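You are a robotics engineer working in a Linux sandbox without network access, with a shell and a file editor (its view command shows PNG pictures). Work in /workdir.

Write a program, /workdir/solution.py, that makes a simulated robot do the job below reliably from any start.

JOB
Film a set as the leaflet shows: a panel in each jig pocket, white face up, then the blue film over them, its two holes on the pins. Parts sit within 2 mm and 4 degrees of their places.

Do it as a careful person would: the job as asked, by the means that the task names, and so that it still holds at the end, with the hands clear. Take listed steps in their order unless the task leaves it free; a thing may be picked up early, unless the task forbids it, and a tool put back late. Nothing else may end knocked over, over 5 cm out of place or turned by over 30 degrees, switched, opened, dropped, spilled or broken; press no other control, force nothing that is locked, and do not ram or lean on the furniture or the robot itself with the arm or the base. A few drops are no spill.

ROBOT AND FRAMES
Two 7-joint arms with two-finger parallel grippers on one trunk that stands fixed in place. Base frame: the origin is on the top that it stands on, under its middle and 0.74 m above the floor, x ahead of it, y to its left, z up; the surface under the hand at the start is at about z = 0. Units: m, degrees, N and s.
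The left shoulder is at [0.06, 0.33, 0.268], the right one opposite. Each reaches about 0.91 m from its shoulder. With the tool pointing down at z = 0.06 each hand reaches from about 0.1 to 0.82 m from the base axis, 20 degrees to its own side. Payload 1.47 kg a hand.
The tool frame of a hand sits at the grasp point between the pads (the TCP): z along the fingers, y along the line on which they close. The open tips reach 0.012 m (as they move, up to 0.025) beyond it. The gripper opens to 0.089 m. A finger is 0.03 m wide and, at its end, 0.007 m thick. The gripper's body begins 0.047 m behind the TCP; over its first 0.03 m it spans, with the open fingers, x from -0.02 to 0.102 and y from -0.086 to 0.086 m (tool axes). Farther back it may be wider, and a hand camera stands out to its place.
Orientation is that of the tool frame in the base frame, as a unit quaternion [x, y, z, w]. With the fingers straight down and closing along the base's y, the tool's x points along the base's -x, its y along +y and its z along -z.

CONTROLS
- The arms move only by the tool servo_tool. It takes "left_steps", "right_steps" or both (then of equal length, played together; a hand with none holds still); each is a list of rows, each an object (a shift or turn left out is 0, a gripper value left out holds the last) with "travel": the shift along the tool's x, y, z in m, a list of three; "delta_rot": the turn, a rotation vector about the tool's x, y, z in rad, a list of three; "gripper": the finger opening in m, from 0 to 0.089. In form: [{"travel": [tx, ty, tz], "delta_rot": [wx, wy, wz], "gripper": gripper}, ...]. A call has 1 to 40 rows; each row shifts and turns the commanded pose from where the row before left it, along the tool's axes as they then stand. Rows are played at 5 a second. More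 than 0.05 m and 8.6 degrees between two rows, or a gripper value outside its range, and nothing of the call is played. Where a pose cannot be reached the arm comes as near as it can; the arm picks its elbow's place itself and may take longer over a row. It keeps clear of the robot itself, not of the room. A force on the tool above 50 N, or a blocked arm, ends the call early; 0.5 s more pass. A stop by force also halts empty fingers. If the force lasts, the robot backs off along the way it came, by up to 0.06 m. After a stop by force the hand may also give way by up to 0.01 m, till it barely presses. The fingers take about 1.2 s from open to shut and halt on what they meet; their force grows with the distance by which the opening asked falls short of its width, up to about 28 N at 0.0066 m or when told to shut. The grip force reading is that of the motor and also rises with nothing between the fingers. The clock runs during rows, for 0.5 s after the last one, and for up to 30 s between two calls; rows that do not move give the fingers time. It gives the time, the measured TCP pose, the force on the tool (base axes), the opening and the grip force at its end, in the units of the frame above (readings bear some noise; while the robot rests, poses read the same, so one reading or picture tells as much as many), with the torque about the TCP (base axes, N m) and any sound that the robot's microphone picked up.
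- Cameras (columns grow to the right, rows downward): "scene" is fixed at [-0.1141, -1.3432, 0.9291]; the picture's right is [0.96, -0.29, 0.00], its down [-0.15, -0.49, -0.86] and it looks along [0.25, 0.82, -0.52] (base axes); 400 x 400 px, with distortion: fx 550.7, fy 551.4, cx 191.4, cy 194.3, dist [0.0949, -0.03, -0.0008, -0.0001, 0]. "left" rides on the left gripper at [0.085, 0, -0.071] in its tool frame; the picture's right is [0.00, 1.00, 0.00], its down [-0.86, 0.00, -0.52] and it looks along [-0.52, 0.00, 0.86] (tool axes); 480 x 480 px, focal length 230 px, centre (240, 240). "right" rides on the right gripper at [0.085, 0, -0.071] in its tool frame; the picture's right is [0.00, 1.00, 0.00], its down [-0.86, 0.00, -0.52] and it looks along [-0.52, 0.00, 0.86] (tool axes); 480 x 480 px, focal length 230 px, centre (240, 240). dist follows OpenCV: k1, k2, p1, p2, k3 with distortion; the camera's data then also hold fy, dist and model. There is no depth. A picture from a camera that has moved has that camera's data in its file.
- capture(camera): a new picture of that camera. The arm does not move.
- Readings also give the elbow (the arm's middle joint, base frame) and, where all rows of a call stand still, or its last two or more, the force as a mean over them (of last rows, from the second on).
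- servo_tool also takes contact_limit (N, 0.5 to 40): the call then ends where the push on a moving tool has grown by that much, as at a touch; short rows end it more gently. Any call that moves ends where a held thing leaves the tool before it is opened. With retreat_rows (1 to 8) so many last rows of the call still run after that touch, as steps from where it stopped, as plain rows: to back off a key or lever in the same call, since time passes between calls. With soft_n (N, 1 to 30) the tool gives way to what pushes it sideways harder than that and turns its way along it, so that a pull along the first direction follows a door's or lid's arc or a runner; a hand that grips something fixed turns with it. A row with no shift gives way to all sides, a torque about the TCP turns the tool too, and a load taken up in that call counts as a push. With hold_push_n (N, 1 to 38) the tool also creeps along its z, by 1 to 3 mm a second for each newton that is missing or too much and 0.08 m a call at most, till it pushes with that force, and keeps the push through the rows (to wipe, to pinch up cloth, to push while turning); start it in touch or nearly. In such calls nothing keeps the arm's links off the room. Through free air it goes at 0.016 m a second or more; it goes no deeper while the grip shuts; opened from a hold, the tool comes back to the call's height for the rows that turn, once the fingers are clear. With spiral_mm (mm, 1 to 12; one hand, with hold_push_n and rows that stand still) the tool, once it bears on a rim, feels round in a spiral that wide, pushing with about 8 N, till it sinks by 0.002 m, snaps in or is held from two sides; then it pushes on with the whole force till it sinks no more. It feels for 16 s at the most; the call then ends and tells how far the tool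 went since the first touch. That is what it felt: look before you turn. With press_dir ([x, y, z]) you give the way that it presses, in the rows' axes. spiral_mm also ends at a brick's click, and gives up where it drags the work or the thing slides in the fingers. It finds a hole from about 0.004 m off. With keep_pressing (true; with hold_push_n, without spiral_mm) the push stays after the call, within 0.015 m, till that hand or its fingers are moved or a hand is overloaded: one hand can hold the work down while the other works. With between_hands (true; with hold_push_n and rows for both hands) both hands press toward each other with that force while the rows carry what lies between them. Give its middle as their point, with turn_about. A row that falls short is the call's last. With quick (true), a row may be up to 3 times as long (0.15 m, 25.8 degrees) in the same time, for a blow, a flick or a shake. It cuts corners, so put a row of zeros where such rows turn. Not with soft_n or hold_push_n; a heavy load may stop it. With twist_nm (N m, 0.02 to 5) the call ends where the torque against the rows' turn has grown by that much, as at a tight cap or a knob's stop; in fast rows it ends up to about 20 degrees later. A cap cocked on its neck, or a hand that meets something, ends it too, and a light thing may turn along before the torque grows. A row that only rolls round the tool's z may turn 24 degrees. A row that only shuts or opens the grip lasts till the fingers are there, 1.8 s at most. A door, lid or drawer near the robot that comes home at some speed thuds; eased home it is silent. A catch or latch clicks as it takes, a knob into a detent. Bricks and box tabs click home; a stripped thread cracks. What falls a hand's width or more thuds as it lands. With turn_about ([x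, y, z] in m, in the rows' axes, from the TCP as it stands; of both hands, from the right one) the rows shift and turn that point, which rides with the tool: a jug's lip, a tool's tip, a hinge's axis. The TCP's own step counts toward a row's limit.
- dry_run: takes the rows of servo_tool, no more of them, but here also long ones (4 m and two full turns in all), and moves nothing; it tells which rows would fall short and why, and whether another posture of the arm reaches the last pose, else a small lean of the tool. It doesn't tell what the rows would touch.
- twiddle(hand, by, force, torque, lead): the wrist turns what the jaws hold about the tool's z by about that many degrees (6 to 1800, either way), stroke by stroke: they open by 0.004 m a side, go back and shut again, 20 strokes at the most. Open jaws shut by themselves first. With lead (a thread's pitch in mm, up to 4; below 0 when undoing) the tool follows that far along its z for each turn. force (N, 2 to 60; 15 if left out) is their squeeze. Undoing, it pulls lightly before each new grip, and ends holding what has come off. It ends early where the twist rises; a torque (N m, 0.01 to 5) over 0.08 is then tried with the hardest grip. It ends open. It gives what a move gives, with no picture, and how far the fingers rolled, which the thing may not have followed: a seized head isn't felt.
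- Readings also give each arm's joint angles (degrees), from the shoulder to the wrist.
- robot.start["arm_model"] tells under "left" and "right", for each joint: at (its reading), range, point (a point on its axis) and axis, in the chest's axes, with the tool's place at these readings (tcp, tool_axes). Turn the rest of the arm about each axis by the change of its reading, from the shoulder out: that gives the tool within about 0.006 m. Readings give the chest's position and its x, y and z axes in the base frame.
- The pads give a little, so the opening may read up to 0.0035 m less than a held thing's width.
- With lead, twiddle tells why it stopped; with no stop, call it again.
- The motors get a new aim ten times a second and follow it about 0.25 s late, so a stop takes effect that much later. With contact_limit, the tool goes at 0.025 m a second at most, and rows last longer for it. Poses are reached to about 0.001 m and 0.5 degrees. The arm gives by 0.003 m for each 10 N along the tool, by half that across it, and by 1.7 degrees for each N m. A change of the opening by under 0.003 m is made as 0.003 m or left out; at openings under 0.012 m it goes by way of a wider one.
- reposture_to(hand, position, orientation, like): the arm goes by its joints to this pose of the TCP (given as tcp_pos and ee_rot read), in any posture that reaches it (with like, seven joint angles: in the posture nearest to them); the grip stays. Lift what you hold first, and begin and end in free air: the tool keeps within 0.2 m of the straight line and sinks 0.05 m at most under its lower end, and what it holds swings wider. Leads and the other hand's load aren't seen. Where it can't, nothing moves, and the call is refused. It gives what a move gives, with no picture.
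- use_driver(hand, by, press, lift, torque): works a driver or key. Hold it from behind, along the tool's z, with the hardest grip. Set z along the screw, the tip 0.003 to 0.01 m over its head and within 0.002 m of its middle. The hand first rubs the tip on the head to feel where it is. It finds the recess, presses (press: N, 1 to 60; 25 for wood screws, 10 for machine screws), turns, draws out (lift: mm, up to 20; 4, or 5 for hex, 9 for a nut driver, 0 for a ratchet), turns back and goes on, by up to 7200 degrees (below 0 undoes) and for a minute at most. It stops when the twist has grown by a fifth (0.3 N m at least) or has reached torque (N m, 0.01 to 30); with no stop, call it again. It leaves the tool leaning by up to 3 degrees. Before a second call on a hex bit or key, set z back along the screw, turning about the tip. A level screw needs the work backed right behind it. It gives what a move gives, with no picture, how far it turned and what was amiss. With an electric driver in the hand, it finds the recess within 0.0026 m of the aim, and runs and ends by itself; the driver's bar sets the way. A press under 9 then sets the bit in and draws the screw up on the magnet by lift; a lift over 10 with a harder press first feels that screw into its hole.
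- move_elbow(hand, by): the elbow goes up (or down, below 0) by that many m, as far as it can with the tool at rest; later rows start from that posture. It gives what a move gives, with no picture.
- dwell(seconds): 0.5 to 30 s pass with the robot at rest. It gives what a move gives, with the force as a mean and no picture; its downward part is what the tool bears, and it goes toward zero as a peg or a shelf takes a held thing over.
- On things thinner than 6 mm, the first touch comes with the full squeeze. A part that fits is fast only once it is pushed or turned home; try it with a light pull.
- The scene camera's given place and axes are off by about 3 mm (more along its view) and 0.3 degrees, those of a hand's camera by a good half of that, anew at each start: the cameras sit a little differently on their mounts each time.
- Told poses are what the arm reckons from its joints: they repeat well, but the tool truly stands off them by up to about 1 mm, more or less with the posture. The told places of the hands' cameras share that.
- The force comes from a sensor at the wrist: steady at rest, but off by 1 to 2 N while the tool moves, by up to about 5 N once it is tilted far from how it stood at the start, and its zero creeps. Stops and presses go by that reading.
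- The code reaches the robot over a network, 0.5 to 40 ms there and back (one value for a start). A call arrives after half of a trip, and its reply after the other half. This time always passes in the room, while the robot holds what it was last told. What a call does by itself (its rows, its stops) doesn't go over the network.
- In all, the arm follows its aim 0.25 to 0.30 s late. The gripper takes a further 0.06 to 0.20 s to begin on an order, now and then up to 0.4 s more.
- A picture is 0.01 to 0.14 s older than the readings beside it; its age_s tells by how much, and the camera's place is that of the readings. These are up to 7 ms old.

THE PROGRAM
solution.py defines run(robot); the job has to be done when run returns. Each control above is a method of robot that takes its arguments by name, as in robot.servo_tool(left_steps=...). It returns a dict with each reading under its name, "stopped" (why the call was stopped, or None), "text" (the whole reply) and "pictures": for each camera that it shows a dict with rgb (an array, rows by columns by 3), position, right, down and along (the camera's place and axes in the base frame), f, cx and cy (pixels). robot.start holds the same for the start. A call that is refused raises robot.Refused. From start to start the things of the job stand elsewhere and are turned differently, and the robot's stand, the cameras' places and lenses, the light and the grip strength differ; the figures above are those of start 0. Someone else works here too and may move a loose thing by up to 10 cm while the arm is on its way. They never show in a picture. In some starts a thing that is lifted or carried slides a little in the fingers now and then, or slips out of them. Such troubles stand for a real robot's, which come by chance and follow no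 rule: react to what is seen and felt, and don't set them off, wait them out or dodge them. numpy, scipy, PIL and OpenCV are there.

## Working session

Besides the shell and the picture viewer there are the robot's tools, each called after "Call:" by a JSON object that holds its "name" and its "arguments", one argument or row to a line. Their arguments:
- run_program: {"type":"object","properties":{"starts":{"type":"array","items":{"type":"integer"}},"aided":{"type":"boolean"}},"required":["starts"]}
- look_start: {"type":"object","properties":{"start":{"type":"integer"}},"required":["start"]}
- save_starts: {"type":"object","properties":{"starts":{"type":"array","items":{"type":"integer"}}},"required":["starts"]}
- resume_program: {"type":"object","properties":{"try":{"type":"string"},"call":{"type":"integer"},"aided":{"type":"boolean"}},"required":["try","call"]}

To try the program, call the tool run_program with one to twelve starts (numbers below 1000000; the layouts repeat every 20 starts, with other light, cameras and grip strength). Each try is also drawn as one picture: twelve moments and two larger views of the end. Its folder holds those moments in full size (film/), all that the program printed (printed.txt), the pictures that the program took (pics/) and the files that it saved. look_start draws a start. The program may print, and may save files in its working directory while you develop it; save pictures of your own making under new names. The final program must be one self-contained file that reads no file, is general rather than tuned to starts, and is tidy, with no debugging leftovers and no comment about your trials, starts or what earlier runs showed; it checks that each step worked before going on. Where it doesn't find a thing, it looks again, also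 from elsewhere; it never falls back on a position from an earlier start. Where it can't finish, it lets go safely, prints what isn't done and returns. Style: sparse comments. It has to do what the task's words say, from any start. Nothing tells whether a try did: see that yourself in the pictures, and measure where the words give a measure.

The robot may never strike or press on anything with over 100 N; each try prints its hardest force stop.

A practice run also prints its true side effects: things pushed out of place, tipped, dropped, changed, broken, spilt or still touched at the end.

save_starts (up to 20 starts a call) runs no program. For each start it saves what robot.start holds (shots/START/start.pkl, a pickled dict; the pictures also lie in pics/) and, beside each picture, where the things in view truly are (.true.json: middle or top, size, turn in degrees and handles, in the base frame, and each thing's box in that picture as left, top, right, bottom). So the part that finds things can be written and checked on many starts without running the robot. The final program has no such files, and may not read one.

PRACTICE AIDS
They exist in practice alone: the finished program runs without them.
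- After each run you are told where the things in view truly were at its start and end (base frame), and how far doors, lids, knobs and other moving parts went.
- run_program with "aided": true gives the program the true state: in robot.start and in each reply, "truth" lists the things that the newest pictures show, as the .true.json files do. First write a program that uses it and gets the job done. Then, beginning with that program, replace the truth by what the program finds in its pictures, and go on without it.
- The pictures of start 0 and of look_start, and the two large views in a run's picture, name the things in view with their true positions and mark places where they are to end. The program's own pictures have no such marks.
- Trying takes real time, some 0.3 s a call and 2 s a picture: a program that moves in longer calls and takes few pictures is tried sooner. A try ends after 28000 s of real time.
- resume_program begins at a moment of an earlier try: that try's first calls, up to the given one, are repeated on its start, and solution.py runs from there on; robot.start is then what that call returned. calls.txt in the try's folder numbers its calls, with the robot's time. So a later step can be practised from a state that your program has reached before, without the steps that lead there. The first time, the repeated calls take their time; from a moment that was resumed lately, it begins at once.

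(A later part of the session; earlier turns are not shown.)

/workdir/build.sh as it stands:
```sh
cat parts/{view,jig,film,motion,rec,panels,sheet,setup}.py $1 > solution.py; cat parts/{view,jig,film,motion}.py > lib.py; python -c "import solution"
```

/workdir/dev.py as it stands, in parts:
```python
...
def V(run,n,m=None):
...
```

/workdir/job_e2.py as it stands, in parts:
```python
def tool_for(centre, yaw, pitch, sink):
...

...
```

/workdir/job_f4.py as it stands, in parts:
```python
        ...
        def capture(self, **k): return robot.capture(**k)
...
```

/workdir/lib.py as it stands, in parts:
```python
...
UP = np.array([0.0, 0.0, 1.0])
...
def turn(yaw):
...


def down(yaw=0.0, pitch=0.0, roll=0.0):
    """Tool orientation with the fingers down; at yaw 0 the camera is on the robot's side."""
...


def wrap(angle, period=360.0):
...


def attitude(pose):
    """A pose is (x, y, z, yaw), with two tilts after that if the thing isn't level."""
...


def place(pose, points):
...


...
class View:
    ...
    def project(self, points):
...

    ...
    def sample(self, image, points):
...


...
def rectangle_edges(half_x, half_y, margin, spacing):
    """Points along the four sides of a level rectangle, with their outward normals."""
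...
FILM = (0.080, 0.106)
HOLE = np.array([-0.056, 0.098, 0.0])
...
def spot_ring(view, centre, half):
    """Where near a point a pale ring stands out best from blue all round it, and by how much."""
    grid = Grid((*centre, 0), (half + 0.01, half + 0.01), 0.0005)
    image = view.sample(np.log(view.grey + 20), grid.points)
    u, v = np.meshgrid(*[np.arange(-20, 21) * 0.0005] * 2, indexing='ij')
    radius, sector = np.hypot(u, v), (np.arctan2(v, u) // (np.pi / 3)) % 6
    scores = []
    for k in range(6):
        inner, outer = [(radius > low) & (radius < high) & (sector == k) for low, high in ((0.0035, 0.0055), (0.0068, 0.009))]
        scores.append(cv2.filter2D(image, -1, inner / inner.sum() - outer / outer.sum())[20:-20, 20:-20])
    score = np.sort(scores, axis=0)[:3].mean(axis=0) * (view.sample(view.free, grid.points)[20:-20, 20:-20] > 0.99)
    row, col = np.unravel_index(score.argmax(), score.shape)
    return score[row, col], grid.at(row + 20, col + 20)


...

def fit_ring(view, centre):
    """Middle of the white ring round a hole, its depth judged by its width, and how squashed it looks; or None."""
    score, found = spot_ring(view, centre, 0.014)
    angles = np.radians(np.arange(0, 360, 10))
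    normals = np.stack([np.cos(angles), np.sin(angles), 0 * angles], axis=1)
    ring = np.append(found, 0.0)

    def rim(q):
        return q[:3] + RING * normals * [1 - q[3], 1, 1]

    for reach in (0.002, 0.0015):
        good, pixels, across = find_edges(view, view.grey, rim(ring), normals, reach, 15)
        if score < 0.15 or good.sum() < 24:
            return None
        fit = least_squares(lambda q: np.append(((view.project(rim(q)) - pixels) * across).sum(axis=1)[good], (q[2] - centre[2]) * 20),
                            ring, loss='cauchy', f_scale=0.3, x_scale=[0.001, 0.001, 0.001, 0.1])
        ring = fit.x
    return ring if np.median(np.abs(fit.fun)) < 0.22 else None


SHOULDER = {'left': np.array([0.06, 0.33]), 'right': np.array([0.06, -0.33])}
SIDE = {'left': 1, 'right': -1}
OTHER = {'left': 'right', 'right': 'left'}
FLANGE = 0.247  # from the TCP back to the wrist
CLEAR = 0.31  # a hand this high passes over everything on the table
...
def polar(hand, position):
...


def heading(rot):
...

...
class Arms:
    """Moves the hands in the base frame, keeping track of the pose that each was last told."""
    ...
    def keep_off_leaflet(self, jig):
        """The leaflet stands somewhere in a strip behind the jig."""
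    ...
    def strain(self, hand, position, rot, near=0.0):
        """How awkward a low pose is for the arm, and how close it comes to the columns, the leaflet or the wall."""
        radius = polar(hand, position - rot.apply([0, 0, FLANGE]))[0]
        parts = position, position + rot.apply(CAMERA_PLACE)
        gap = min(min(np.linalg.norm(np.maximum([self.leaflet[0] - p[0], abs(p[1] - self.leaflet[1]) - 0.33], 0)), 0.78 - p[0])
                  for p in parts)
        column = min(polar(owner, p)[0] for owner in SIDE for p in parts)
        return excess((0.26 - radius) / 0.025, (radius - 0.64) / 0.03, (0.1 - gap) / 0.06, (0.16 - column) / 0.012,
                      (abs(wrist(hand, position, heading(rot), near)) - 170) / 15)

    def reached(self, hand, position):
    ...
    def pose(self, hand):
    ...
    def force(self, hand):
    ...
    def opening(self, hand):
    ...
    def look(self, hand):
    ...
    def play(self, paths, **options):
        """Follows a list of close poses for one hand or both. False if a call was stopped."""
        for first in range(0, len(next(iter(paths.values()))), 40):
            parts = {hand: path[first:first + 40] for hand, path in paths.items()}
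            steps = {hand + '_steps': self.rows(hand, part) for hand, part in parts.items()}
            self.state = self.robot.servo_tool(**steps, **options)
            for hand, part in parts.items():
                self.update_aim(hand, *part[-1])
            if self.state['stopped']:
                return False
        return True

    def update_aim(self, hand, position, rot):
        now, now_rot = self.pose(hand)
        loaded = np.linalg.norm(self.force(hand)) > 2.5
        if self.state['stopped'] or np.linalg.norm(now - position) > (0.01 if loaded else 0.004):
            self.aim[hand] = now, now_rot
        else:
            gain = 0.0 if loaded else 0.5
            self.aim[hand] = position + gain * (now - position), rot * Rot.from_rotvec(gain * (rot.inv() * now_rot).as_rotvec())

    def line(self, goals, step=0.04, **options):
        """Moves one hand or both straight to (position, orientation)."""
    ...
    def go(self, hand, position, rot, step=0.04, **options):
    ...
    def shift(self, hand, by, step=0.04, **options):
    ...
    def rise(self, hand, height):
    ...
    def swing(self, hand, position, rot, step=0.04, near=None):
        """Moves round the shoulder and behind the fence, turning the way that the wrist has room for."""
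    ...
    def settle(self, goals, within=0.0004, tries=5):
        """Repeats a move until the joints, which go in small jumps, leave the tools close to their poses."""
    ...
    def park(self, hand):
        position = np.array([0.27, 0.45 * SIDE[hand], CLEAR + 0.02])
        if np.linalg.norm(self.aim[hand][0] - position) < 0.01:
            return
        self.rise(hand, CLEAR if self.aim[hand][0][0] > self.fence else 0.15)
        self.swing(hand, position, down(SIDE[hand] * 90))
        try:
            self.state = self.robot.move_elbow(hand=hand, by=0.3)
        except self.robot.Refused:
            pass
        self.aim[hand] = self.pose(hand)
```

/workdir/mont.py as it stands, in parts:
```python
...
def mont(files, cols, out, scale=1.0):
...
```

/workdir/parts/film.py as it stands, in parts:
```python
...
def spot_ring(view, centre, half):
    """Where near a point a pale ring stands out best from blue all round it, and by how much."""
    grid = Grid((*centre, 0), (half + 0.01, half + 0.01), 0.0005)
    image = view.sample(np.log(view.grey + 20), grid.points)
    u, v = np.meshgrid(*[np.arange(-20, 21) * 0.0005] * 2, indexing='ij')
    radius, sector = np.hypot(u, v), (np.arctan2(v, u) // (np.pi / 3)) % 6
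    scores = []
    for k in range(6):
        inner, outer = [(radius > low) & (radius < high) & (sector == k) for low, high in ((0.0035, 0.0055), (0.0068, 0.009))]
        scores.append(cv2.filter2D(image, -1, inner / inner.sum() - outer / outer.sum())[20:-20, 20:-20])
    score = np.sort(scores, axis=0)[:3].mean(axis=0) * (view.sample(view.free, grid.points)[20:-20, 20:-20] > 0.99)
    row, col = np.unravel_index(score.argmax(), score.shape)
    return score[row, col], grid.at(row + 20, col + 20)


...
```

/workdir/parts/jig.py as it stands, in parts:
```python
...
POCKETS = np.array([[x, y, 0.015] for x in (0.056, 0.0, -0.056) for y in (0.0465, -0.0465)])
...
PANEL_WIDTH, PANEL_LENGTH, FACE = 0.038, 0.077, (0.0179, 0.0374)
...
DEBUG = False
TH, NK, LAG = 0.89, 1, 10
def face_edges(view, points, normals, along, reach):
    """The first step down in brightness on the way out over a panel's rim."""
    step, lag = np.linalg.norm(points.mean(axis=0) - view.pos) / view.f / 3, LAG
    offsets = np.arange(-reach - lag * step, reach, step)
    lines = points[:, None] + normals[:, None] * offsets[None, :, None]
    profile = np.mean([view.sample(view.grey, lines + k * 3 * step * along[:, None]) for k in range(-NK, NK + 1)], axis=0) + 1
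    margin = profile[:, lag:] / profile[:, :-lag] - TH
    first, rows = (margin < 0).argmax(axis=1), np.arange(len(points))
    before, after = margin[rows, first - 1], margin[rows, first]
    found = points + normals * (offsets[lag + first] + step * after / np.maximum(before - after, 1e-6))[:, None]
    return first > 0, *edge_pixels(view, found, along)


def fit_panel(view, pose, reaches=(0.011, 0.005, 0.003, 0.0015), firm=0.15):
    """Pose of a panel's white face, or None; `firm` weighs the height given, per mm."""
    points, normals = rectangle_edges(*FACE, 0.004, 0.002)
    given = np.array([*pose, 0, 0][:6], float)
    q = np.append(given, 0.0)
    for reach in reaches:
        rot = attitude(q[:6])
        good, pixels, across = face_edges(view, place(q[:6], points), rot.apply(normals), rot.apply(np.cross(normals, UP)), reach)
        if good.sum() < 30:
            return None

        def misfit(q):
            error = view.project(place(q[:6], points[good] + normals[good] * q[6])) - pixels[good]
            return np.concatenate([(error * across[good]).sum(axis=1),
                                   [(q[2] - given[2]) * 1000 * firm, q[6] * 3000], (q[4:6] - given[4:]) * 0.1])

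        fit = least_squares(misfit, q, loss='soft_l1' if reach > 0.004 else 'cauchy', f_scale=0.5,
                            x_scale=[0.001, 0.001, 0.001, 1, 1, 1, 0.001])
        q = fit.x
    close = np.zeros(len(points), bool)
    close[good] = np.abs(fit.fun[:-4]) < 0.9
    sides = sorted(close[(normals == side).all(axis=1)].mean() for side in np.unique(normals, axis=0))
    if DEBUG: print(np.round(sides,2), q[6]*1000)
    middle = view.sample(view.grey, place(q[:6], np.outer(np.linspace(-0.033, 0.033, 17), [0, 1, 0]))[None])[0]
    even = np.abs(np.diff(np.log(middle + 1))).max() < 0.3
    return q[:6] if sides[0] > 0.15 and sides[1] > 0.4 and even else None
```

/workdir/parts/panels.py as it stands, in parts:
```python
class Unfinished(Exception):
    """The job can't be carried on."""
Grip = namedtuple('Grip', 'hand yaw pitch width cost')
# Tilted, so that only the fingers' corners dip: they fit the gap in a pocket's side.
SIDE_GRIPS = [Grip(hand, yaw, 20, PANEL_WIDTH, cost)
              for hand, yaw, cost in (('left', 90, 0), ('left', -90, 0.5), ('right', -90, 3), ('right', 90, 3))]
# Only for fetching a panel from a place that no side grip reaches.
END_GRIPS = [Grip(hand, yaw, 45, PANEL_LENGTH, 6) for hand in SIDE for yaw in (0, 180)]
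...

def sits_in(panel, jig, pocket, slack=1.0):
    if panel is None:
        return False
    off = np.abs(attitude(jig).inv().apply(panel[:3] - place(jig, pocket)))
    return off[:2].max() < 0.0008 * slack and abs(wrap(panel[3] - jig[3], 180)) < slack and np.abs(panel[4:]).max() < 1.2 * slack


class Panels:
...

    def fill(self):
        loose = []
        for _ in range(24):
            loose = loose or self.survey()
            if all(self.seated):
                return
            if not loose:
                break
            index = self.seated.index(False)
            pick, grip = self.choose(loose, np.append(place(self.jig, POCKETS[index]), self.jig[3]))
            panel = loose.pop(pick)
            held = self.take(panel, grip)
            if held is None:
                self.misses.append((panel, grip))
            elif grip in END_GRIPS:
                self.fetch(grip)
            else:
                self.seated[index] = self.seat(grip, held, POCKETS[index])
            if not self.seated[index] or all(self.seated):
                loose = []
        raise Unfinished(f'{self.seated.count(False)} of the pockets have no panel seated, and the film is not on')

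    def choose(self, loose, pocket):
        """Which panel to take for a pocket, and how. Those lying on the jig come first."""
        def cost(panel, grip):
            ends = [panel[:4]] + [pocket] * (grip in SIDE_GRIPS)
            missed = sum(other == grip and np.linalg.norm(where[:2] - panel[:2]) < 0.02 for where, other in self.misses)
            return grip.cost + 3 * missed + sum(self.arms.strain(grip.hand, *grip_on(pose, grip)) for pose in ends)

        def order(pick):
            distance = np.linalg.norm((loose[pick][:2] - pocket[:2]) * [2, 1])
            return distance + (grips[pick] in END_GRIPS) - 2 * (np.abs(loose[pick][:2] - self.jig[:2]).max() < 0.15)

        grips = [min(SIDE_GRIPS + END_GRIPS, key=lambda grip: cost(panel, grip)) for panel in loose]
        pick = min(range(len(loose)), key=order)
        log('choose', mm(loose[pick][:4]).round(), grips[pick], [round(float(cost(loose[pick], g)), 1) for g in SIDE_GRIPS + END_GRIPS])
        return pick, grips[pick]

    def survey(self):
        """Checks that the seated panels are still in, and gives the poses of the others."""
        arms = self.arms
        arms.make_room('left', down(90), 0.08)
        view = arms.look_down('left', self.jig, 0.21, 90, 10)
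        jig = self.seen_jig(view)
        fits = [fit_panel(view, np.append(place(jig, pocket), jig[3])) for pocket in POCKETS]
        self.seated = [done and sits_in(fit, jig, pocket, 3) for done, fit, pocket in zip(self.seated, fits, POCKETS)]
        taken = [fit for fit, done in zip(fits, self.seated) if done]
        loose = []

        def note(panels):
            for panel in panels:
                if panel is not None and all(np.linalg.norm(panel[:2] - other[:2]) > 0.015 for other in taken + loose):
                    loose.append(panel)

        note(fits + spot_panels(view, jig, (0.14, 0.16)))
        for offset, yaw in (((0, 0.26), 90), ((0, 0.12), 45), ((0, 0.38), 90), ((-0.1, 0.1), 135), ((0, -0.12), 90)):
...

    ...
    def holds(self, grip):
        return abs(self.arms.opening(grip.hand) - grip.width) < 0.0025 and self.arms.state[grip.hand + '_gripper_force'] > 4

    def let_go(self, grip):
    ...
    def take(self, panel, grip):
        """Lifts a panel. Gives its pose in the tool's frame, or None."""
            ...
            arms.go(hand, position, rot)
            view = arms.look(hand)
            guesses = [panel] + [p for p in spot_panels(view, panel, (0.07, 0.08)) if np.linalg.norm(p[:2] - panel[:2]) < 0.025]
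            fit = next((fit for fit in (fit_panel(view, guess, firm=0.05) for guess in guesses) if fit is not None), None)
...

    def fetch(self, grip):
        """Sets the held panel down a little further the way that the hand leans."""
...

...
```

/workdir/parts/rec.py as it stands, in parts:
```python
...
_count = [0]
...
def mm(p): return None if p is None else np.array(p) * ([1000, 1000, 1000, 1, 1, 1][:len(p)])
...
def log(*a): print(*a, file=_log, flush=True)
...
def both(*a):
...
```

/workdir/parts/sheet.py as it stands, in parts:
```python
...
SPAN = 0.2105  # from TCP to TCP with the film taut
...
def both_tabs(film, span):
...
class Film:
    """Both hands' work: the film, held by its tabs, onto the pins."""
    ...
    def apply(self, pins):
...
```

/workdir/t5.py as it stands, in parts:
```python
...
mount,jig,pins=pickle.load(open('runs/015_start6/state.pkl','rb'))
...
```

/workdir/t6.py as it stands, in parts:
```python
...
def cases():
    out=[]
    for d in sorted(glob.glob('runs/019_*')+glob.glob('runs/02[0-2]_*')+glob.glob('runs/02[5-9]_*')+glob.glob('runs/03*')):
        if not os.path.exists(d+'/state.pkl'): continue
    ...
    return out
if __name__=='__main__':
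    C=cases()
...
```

View /workdir/v/a.png

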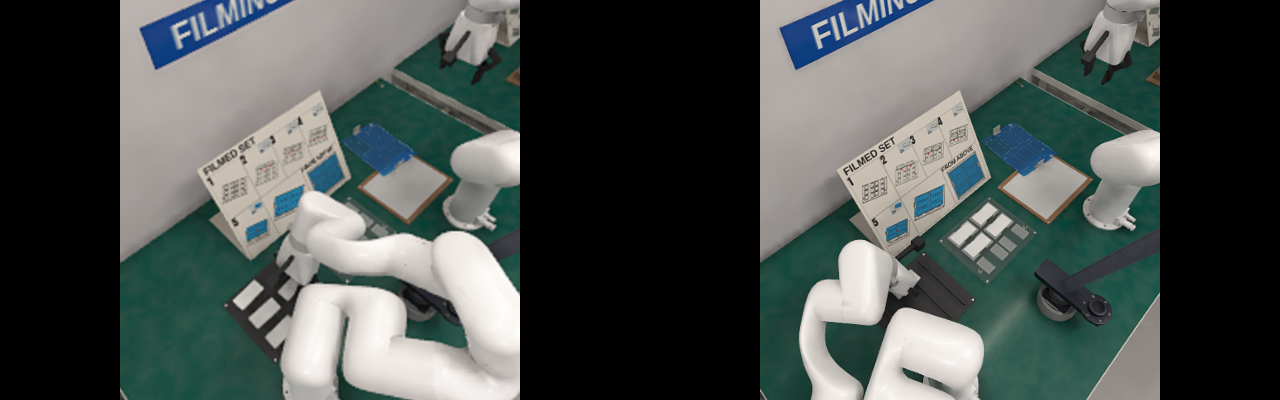

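```bash
cd /workdir && python - <<'EOF'
s=open('/workdir/parts/jig.py').read()
s=s.replace('TH, NK, LAG = 0.89, 1, 10\n','').replace('/ 3, LAG','/ 3, 8').replace('range(-NK, NK + 1)','range(-3, 4)').replace('- TH','- 0.91')
open('/workdir/parts/jig.py','w').write(s)
EOF
cat > job_g3.py <<'EOF'


def truth(robot, hand):
    r = robot.capture(camera=hand)
    import cv2 as c
    _count[0] += 1
    c.imwrite(f'p{_count[0]:02d}.png', r['pictures'][hand]['rgb'][:, :, ::-1])
    t = r.get('truth')
    t = t['things'] if isinstance(t, dict) and 'things' in t else t
    log('   ', [(x['name'][:4], (np.array(x['centre']) * 1000).round().astype(int).tolist()) for x in t if 'leaf' not in x['name']])


def run(robot):
    arms = Arms(robot)
    arms.mount, jig, pins = pickle.load(open('/workdir/runs/022_start18/state.pkl', 'rb'))
    arms.keep_off_leaflet(jig)
    film = Film(arms, jig)
    arms.line(both_tabs(jig + [0, 0, 0.06, 0], SPAN - 0.003))
    film.let_go('right')
    arms.go('right', np.array([0.30, -0.33, 0.2]), down(-60, 15))
    truth(robot, 'right')
    arms.state = robot.dwell(seconds=3)
    arms.go('left', np.array([0.35, -0.04, 0.06]), down(0), 0.005)
    for k in range(14):
        ok = arms.shift('left', np.array([0, 0.015, 0]), 0.005, contact_limit=30)
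        log(k, ok, mm(arms.pose('left')[0]).round(), arms.force('left'), arms.opening('left'))
        if k % 4 == 1: truth(robot, 'right')
        if not ok: break
    arms.rise('left', 0.31)
    truth(robot, 'right')
EOF
bash build.sh job_g3.py
```

```text
(no output)
```

Call:
{"name": "resume_program", "arguments": {
  "try": "022_start18",
  "call": 304,
  "aided": true
}}

```text
start 18: the program ran to its end; ended at 488 s after 27 calls; force stops 0; side effects: fs film is still touched; picture: runs/025_start18/film.png
truly, at the start (base frame, m): framed light panel middle [0.414, 0.145, 0.014], turned -87.0 degrees; framed light panel middle [0.429, 0.047, 0.014], turned -92.0 degrees; framed light panel middle [0.349, 0.153, 0.014], turned -92.0 degrees; framed light panel middle [0.35, 0.046, 0.014], turned -91.0 degrees; framed light panel middle [0.293, 0.153, 0.014], turned -90.0 degrees; framed light panel middle [0.289, 0.047, 0.014], turned -88.0 degrees; blue tabbed film middle [0.145, -0.473, 0.016], turned 2.0 degrees; filming leaflet middle [0.581, -0.099, 0.133], turned -88.0 degrees
truly, at the end (base frame, m): framed light panel middle [0.294, -0.216, 0.014], turned -90.0 degrees; framed light panel middle [0.406, -0.124, 0.014], turned -90.0 degrees; framed light panel middle [0.406, -0.217, 0.014], turned -90.0 degrees; framed light panel middle [0.294, -0.123, 0.014], turned -91.0 degrees; framed light panel middle [0.35, -0.123, 0.014], turned -90.0 degrees; blue tabbed film middle [0.352, 0.137, 0.198], turned 94.0 degrees; filming leaflet middle [0.581, -0.099, 0.133], turned -88.0 degrees
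  [short] left [350.51   5.3   60.55] 8.7 1.7  [-93.2, -12.6, 142.5, 135.4, 14.9, 34.0, -142.6]
  [short] left [350.76  34.75  60.67] 8.7 1.8  [-92.6, -8.7, 139.4, 140.1, 12.0, 32.3, -143.3]
  [short] left [350.76  49.75  60.67] 11.1 2.3  [-92.5, -6.3, 137.6, 142.3, 10.1, 31.6, -143.5]
  [short] left [351.9  70.5  66.7] 10.1 2.3  [-92.3, -3.0, 133.6, 146.4, 3.6, 31.6, -141.9]
```

```bash
cd /workdir && cut -c1-250 runs/025_start18/log.txt; python mont.py v/a.png 3 0.8 runs/025_start18/p0*.png
```

```text
    [('fram', [294, -216, 14]), ('fram', [406, -123, 14]), ('fram', [350, -216, 14]), ('fram', [406, -216, 14]), ('fram', [294, -123, 14]), ('fram', [350, -123, 14]), ('blue', [353, -169, 49])]
0 True [351. -25.  61.] [ 0.4 -0.4  0.5] 0.0008
1 True [350. -10.  61.] [ 0.4 -0.3  0.6] 0.0008
    [('fram', [294, -216, 14]), ('fram', [406, -123, 14]), ('fram', [349, -170, 16]), ('fram', [406, -216, 14]), ('fram', [294, -123, 14]), ('fram', [350, -123, 14]), ('blue', [352, -115, 30])]
  [short] left [350.51   5.3   60.55] 8.7 1.7  [-93.2, -12.6, 142.5, 135.4, 14.9, 34.0, -142.6]
2 True [350.  -3.  64.] [  0.  -11.1  -0.7] 0.0024
3 True [351.  19.  61.] [ 0.3 -0.1  0.6] 0.0008
  [short] left [350.76  34.75  60.67] 8.7 1.8  [-92.6, -8.7, 139.4, 140.1, 12.0, 32.3, -143.3]
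4 True [350.  27.  64.] [ -0.1 -13.5  -0.3] 0.0027
  [short] left [350.76  49.75  60.67] 11.1 2.3  [-92.5, -6.3, 137.6, 142.3, 10.1, 31.6, -143.5]
5 True [352.  40.  67.] [  0.2 -14.5   4.1] 0.008
    [('fram', [294, -216, 14]), ('fram', [406, -123, 14]), ('fram', [350, -119, 18]), ('fram', [406, -217, 14]), ('fram', [294, -123, 14]), ('fram', [350, -123, 14]), ('blue', [353, -63, 34])]
6 True [352.  56.  68.] [ -0.3 -11.6   7.2] 0.0128
  [short] left [351.9  70.5  66.7] 10.1 2.3  [-92.3, -3.0, 133.6, 146.4, 3.6, 31.6, -141.9]
7 True [351.  79.  61.] [0.8 0.  0.7] 0.0008
8 True [351.  94.  61.] [ 0.5 -0.4  0.4] 0.0008
9 True [351. 108.  62.] [ 0.6 -1.7  0.1] 0.0008
    [('fram', [294, -216, 14]), ('fram', [406, -124, 14]), ('fram', [351, -53, 33]), ('fram', [406, -217, 14]), ('fram', [294, -123, 14]), ('fram', [350, -123, 14]), ('blue', [353, 3, 34])]
10 True [351. 123.  61.] [ 0.5 -0.1  0.4] 0.0008
  [short] left [350.86 138.27  61.14] 6.2 1.3  [-99.7, 6.5, 132.1, 153.5, -8.1, 30.1, -140.8]
11 True [352. 133.  64.] [ -1.  -10.6   2.7] 0.0032
  [short] left [350.86 153.28  61.14] 7.2 1.5  [-101.3, 9.1, 130.8, 155.0, -11.6, 30.4, -140.6]
12 True [352. 148.  66.] [  0.  -10.8   4.2] 0.0076
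  [short] left [350.86 168.28  61.14] 7.3 1.5  [-103.1, 11.1, 129.7, 156.3, -14.9, 30.6, -140.4]
13 True [353. 163.  66.] [ 0.7 -8.6  6.4] 0.0108
    [('fram', [294, -216, 14]), ('fram', [406, -124, 14]), ('fram', [350, 14, 12]), ('fram', [406, -217, 14]), ('fram', [294, -123, 14]), ('fram', [350, -123, 14]), ('blue', [352, 63, 33])]
    [('fram', [294, -216, 14]), ('fram', [406, -124, 14]), ('fram', [350, 126, 152]), ('fram', [406, -217, 14]), ('fram', [294, -123, 14]), ('fram', [350, -123, 14]), ('blue', [352, 136, 198])]
```

View /workdir/v/a.png

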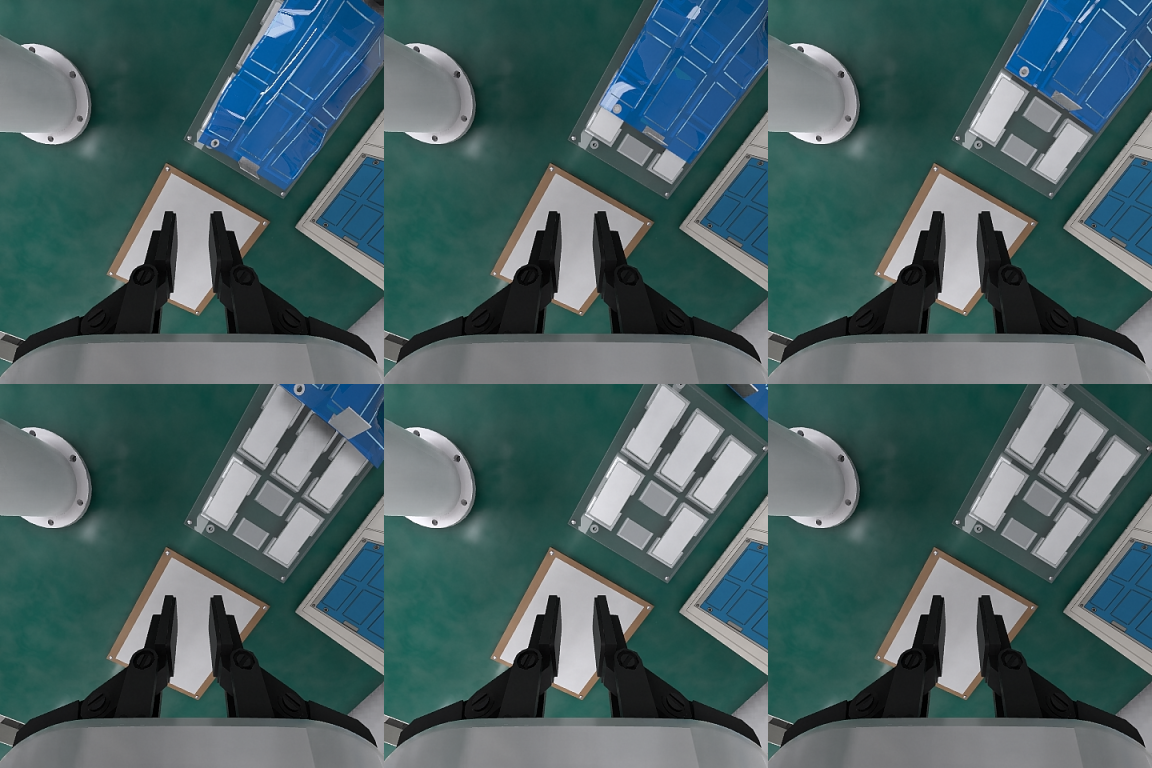

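```bash
cd /workdir && cat > t8.py <<'EOF'
from dev import *
import lib,re
C=[]
for d in sorted(glob.glob('runs/019_*')+glob.glob('runs/02[2-9]_*')+glob.glob('runs/03*')):
    for f in sorted(glob.glob(d+'/v*_see_ring.pkl')):
        n=int(re.search(r'v(\d+)_',f).group(1)); v=V(d[5:],n); hand='left' if '_left' in f else 'right'
        h=v.tcp[2]-0.029
        droop=0.016 if h>0.045 else max(h-0.024,-0.002)
        C.append((d[5:],n,v,v.tcp+turn(heading(v.rot)).apply(HOLE*[1,SIDE[hand],1]-[0,SIDE[hand]*FILM[1],0.029+droop])))
def test():
    R=[fit_ring(v,g) for d,n,v,g in C]
    print(len(C),'none',[(d[2:3]+d[9:],n) for (d,n,v,g),r in zip(C,R) if r is None])
    return R
if __name__=='__main__':
    R0=test()
    src=open('parts/film.py').read()
    for a,b in (('[:3].mean','[1:4].mean'),):
      for c,e in ((24,24),(24,19)):
        ns=dict(vars(lib)); exec(src.replace(a,b).replace('good.sum() < 24','good.sum() < %d'%e),ns); fit_ring=ns['fit_ring']
        R=test(); print('  diff',max(np.abs(r-q)[:3].max() for r,q in zip(R,R0) if r is not None and q is not None), [mm(r[:3]-g).round(1).tolist() for r,q,(d,n,v,g) in zip(R,R0,C) if q is None and r is not None])
EOF
bash build.sh; python t8.py
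```

```text
156 none [('98', 48), ('418', 11), ('418', 13), ('418', 16)]
156 none [('98', 48), ('98', 52), ('418', 16)]
  diff 0.0008887059524858298 [[3.7, -0.9, 0.1], [2.3, -0.8, -0.5]]
156 none [('98', 48), ('98', 52), ('418', 16)]
  diff 0.0008887059524858298 [[3.7, -0.9, 0.1], [2.3, -0.8, -0.5]]
```

```bash
cd /workdir && python - <<'EOF'
s=open('parts/film.py').read()
s=s.replace("score, found = spot_ring(view, centre, 0.014)","found = spot_ring(view, centre, 0.014)[1]").replace("if score < 0.15 or good.sum() < 24:","if good.sum() < 23:")
open('parts/film.py','w').write(s)

s=open('parts/jig.py').read()
old=s[s.index('def fit_panel'):]
new='''def fit_face(view, pose, reaches, firm):
    """Pose of a panel's white face, or None; `firm` weighs the height given, per mm."""
    points, normals = rectangle_edges(*FACE, 0.004, 0.002)
    given = np.array([*pose, 0, 0][:6], float)
    q = np.append(given, 0.0)
    for reach in reaches:
        rot = attitude(q[:6])
        good, pixels, across = face_edges(view, place(q[:6], points), rot.apply(normals), rot.apply(np.cross(normals, UP)), reach)
        if good.sum() < 30:
            return None

        def misfit(q):
            error = view.project(place(q[:6], points[good] + normals[good] * q[6])) - pixels[good]
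            return np.concatenate([(error * across[good]).sum(axis=1),
                                   [(q[2] - given[2]) * 1000 * firm, q[6] * 3000], (q[4:6] - given[4:]) * 0.1])

        fit = least_squares(misfit, q, loss='soft_l1' if reach > 0.004 else 'cauchy', f_scale=0.5,
                            x_scale=[0.001, 0.001, 0.001, 1, 1, 1, 0.001])
        q = fit.x
    close = np.zeros(len(points), bool)
    close[good] = np.abs(fit.fun[:-4]) < 0.9
    sides = sorted(close[(normals == side).all(axis=1)].mean() for side in np.unique(normals, axis=0))
    middle = view.sample(view.grey, place(q[:6], np.outer(np.linspace(-0.033, 0.033, 17), [0, 1, 0]))[None])[0]
    even = np.abs(np.diff(np.log(middle + 1))).max() < 0.3
    return q[:6] if sides[0] > 0.25 and sides[1] > 0.4 and even else None


def fit_panel(view, pose, firm=0.15):
    """Seeks a panel close to a pose first, so that a pocket's rim isn't taken for its own."""
    fit = fit_face(view, pose, (0.003, 0.002, 0.0012), firm)
    return fit_face(view, pose, (0.011, 0.005, 0.003, 0.0015), firm) if fit is None else fit
'''
open('parts/jig.py','w').write(s.replace(old,new))

s=open('parts/motion.py').read()
s=s.replace('''        """How awkward a low pose is for the arm, and how close it comes to the columns, the leaflet or the wall."""
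        radius = polar(hand, position - rot.apply([0, 0, FLANGE]))[0]
''','''        """How awkward a pose is for the arm, and how close it comes to the columns, the leaflet or the wall."""
        radius = np.linalg.norm(position - rot.apply([0, 0, FLANGE]) - [*SHOULDER[hand], SHOULDER_HEIGHT])
''').replace("FLANGE = 0.247","SHOULDER_HEIGHT = 0.268\nFLANGE = 0.247")
s=s.replace('''False if a call was stopped."""''','''False if it was stopped or fell far short."""''')
s=s.replace('''            if self.state['stopped']:
                return False
''','''            if self.state['stopped'] or any(self.strayed(hand, *part[-1]) for hand, part in parts.items()):
                return False
''')
s=s.replace('''    def update_aim(self''','''    def strayed(self, hand, position, rot):
        now, now_rot = self.pose(hand)
        return np.linalg.norm(now - position) > 0.01 or (now_rot.inv() * rot).magnitude() > 0.05

    def update_aim(self''')
s=s.replace('''        if self.state['stopped'] or np.linalg.norm(now - position) > (0.01 if loaded else 0.004):
''','''        if self.state['stopped'] or self.strayed(hand, position, rot) or not (loaded or self.reached(hand, position)):
''')
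s=s.replace("np.array([0.27, 0.45 * SIDE[hand], CLEAR + 0.02])","np.array([0.22, 0.53 * SIDE[hand], CLEAR + 0.02])")
open('parts/motion.py','w').write(s)

s=open('parts/panels.py').read()
s=s.replace('''SIDE_GRIPS = [Grip(hand, yaw, 20, PANEL_WIDTH, cost)
              for hand, yaw, cost in (('left', 90, 0), ('left', -90, 0.5), ('right', -90, 3), ('right', 90, 3))]''',
'''SIDE_GRIPS = [Grip(hand, yaw, pitch, PANEL_WIDTH, cost)
              for hand, yaw, pitch, cost in (('left', 90, 20, 0), ('left', -90, 20, 0.5), ('left', -90, 40, 2),
                                             ('right', -90, 20, 3), ('right', 90, 20, 4))]''')
s=s.replace('''    return off[:2].max() < 0.0008 * slack and abs(wrap(panel[3] - jig[3], 180)) < slack and np.abs(panel[4:]).max() < 1.2 * slack''',
'''    return (np.abs([*off[:2], wrap(panel[3] - jig[3], 180), *panel[4:]]) < slack * np.array([0.0012, 0.0013, 1.2, 2.0, 1.3])).all()''')
s=s.replace("off = np.abs(attitude(jig).inv().apply(panel[:3] - place(jig, pocket)))","off = attitude(jig).inv().apply(panel[:3] - place(jig, pocket))")
s=s.replace("sits_in(fit, jig, pocket, 3)","sits_in(fit, jig, pocket, 2.2)")
old=s[s.index('    def fill(self)'):s.index('    def choose')]
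new='''    def fill(self):
        """Ends with all panels seen seated. True if there was any to put in."""
        loose = []
        for turns in range(24):
            loose = loose or self.survey()
            if all(self.seated):
                return turns > 0
            if not loose:
                break
            index = self.seated.index(False)
            pocket = np.append(place(self.jig, POCKETS[index]), self.jig[3])
            pick, grip = self.choose(loose, pocket)
            panel = loose.pop(pick)
            held = self.take(panel, grip)
            if held is None:
                self.misses.append((panel, grip))
            elif grip in END_GRIPS:
                lean = attitude(panel[:4]) * turn(grip.yaw)
                self.set_down(grip, held, np.append(panel[:3] + lean.apply([0.08, 0, 0]), panel[3]))
            elif self.carry(grip, held, pocket):
                self.seated[index] = self.seat(grip, held, POCKETS[index])
            else:
                self.misses += [(panel, grip)] * self.holds(grip)
                self.set_down(grip, held, panel[:4])
            if not self.seated[index] or all(self.seated):
                loose = []
        raise Unfinished(f'{self.seated.count(False)} of the pockets have no panel seated, and the film is not on')

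'''
s=s.replace(old,new)
old=s[s.index('    def fetch'):s.index('            view = arms.look(hand)\n            panel = fit_panel(view, pose_of')]
new='''    def carry(self, grip, held, pose):
        """Brings the held panel over a pose. True if it got there."""
        position, rot = tool_for(pose, held)
        self.arms.swing(grip.hand, position + UP * 0.027, rot)
        if not self.holds(grip): both('  LOST')
        return self.holds(grip) and self.arms.reached(grip.hand, position + UP * 0.027)

    def set_down(self, grip, held, pose):
        if self.holds(grip):
            self.carry(grip, held, pose)
        if self.holds(grip):
            self.arms.shift(grip.hand, -UP * 0.045, 0.002, contact_limit=2.0)
        self.let_go(grip)

    def seat(self, grip, held, pocket):
        """Centres the held panel over a pocket, lowers it till it touches and lets go. True if it then sits."""
        arms, jig, hand = self.arms, self.jig, grip.hand
        for height in (0.027, 0.006, 0.006, 0.006):
            position, rot = tool_for(np.append(place(jig, pocket), jig[3]), held)
            if height < 0.01:
                arms.settle({hand: (position + UP * height, rot)}, 0.0005, 4)
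            if not self.holds(grip):
                both('  LOST')
                self.let_go(grip)
                return False
'''
s=s.replace(old,new)
s=s.replace('''def sits_in(''','''def tool_for(pose, held):
    rot = attitude(pose) * attitude(held).inv()
    return pose[:3] - rot.apply(held[:3]), rot


def sits_in(''')
s=s.replace("return abs(self.arms.opening(grip.hand) - grip.width) < 0.0025 and self.arms.state[grip.hand + '_gripper_force'] > 4","return bool(abs(self.arms.opening(grip.hand) - grip.width) < 0.0025 and self.arms.state[grip.hand + '_gripper_force'] > 4)")
open('parts/panels.py','w').write(s)
EOF
bash build.sh; python t8.py | head -1; python t6.py; python -c "
from lib import *
print(down(0,45).apply(-UP), down(90,45).apply(-UP))"
```

```text
156 none [('98', 48), ('418', 11), ('418', 13), ('418', 16)]
placed 39 mean [-0.17  0.06 -0.03 -0.01  0.12  0.  ] std [0.39 0.5  0.44 0.19 0.41 0.24] max [0.94 0.88 0.98 0.6  1.36 0.56]
  bad 5 [('start14', 21, [0.0, -1.2, -0.1, 0.0, -0.2, 0.2]), ('start18', 31, [-1.0, -0.3, 0.8, 0.1, -0.3, 0.5]), ('start18', 65, [-0.1, -1.5, 0.9, 0.6, 0.4, 0.1]), ('start19', 14, [-0.8, 1.1, -0.5, 0.1, -0.9, 0.5]), ('start4', 27, [-0.2, -1.1, 0.2, 0.1, 0.3, 0.3])]
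held 127 mean [ 0.17  0.05  0.23 -0.06  0.03 -0.04] std [0.61 0.7  1.03 0.26 0.37 0.41] max [2.45 2.09 3.5  0.8  1.25 1.49]
  bad 4 [('start8', 28, [2.3, -0.9, -2.9, 0.1, 0.3, 2.8]), ('start18', 27, [-1.0, 0.5, -2.0, 0.5, 0.2, -3.7]), ('start18', 67, [2.2, -0.7, -1.9, 0.2, -1.0, 4.2]), ('start19', 49, [1.3, -0.6, -1.5, 0.2, 0.2, 3.6])]
[0.70710678 0.         0.70710678] [1.11022302e-16 7.07106781e-01 7.07106781e-01]
```

```bash
cd /workdir && cat > t9.py <<'EOF'
from t8 import *
import t8
src=open('parts/film.py').read()
for b in ('[1:4].mean','[1:5].mean','[:5].mean','[1:3].mean'):
    ns=dict(vars(lib)); exec(src.replace('[:3].mean',b),ns); t8.fit_ring=ns['fit_ring']; print(b,end=' '); test()
ns=dict(vars(lib)); exec(src.replace("inner / inner.sum() - outer / outer.sum())[20:-20, 20:-20])","inner / inner.sum() - outer / outer.sum())[20:-20, 20:-20].clip(0, 0.8))").replace('[:3].mean','[:5].mean'),ns); t8.fit_ring=ns['fit_ring']; test()
mont([cv2.resize(v.rgb[130:230,190:290,::-1],None,fx=3,fy=3) for d,n,v,g in C if (d[2:3]+d[9:],n) in [('98', 48),('98',52), ('418', 11), ('418', 13), ('418', 16)]],5,'v/a.png')
EOF
python t9.py
```

```text
[1:4].mean 156 none [('98', 48), ('98', 52), ('418', 16)]
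[1:5].mean 156 none [('98', 48), ('98', 50), ('98', 52), ('418', 16), ('418', 24)]
[:5].mean 156 none [('98', 48), ('418', 11), ('418', 16), ('418', 24)]
[1:3].mean 156 none [('98', 48), ('98', 50), ('418', 16)]
156 none [('98', 48), ('418', 11), ('418', 13), ('418', 16)]
```

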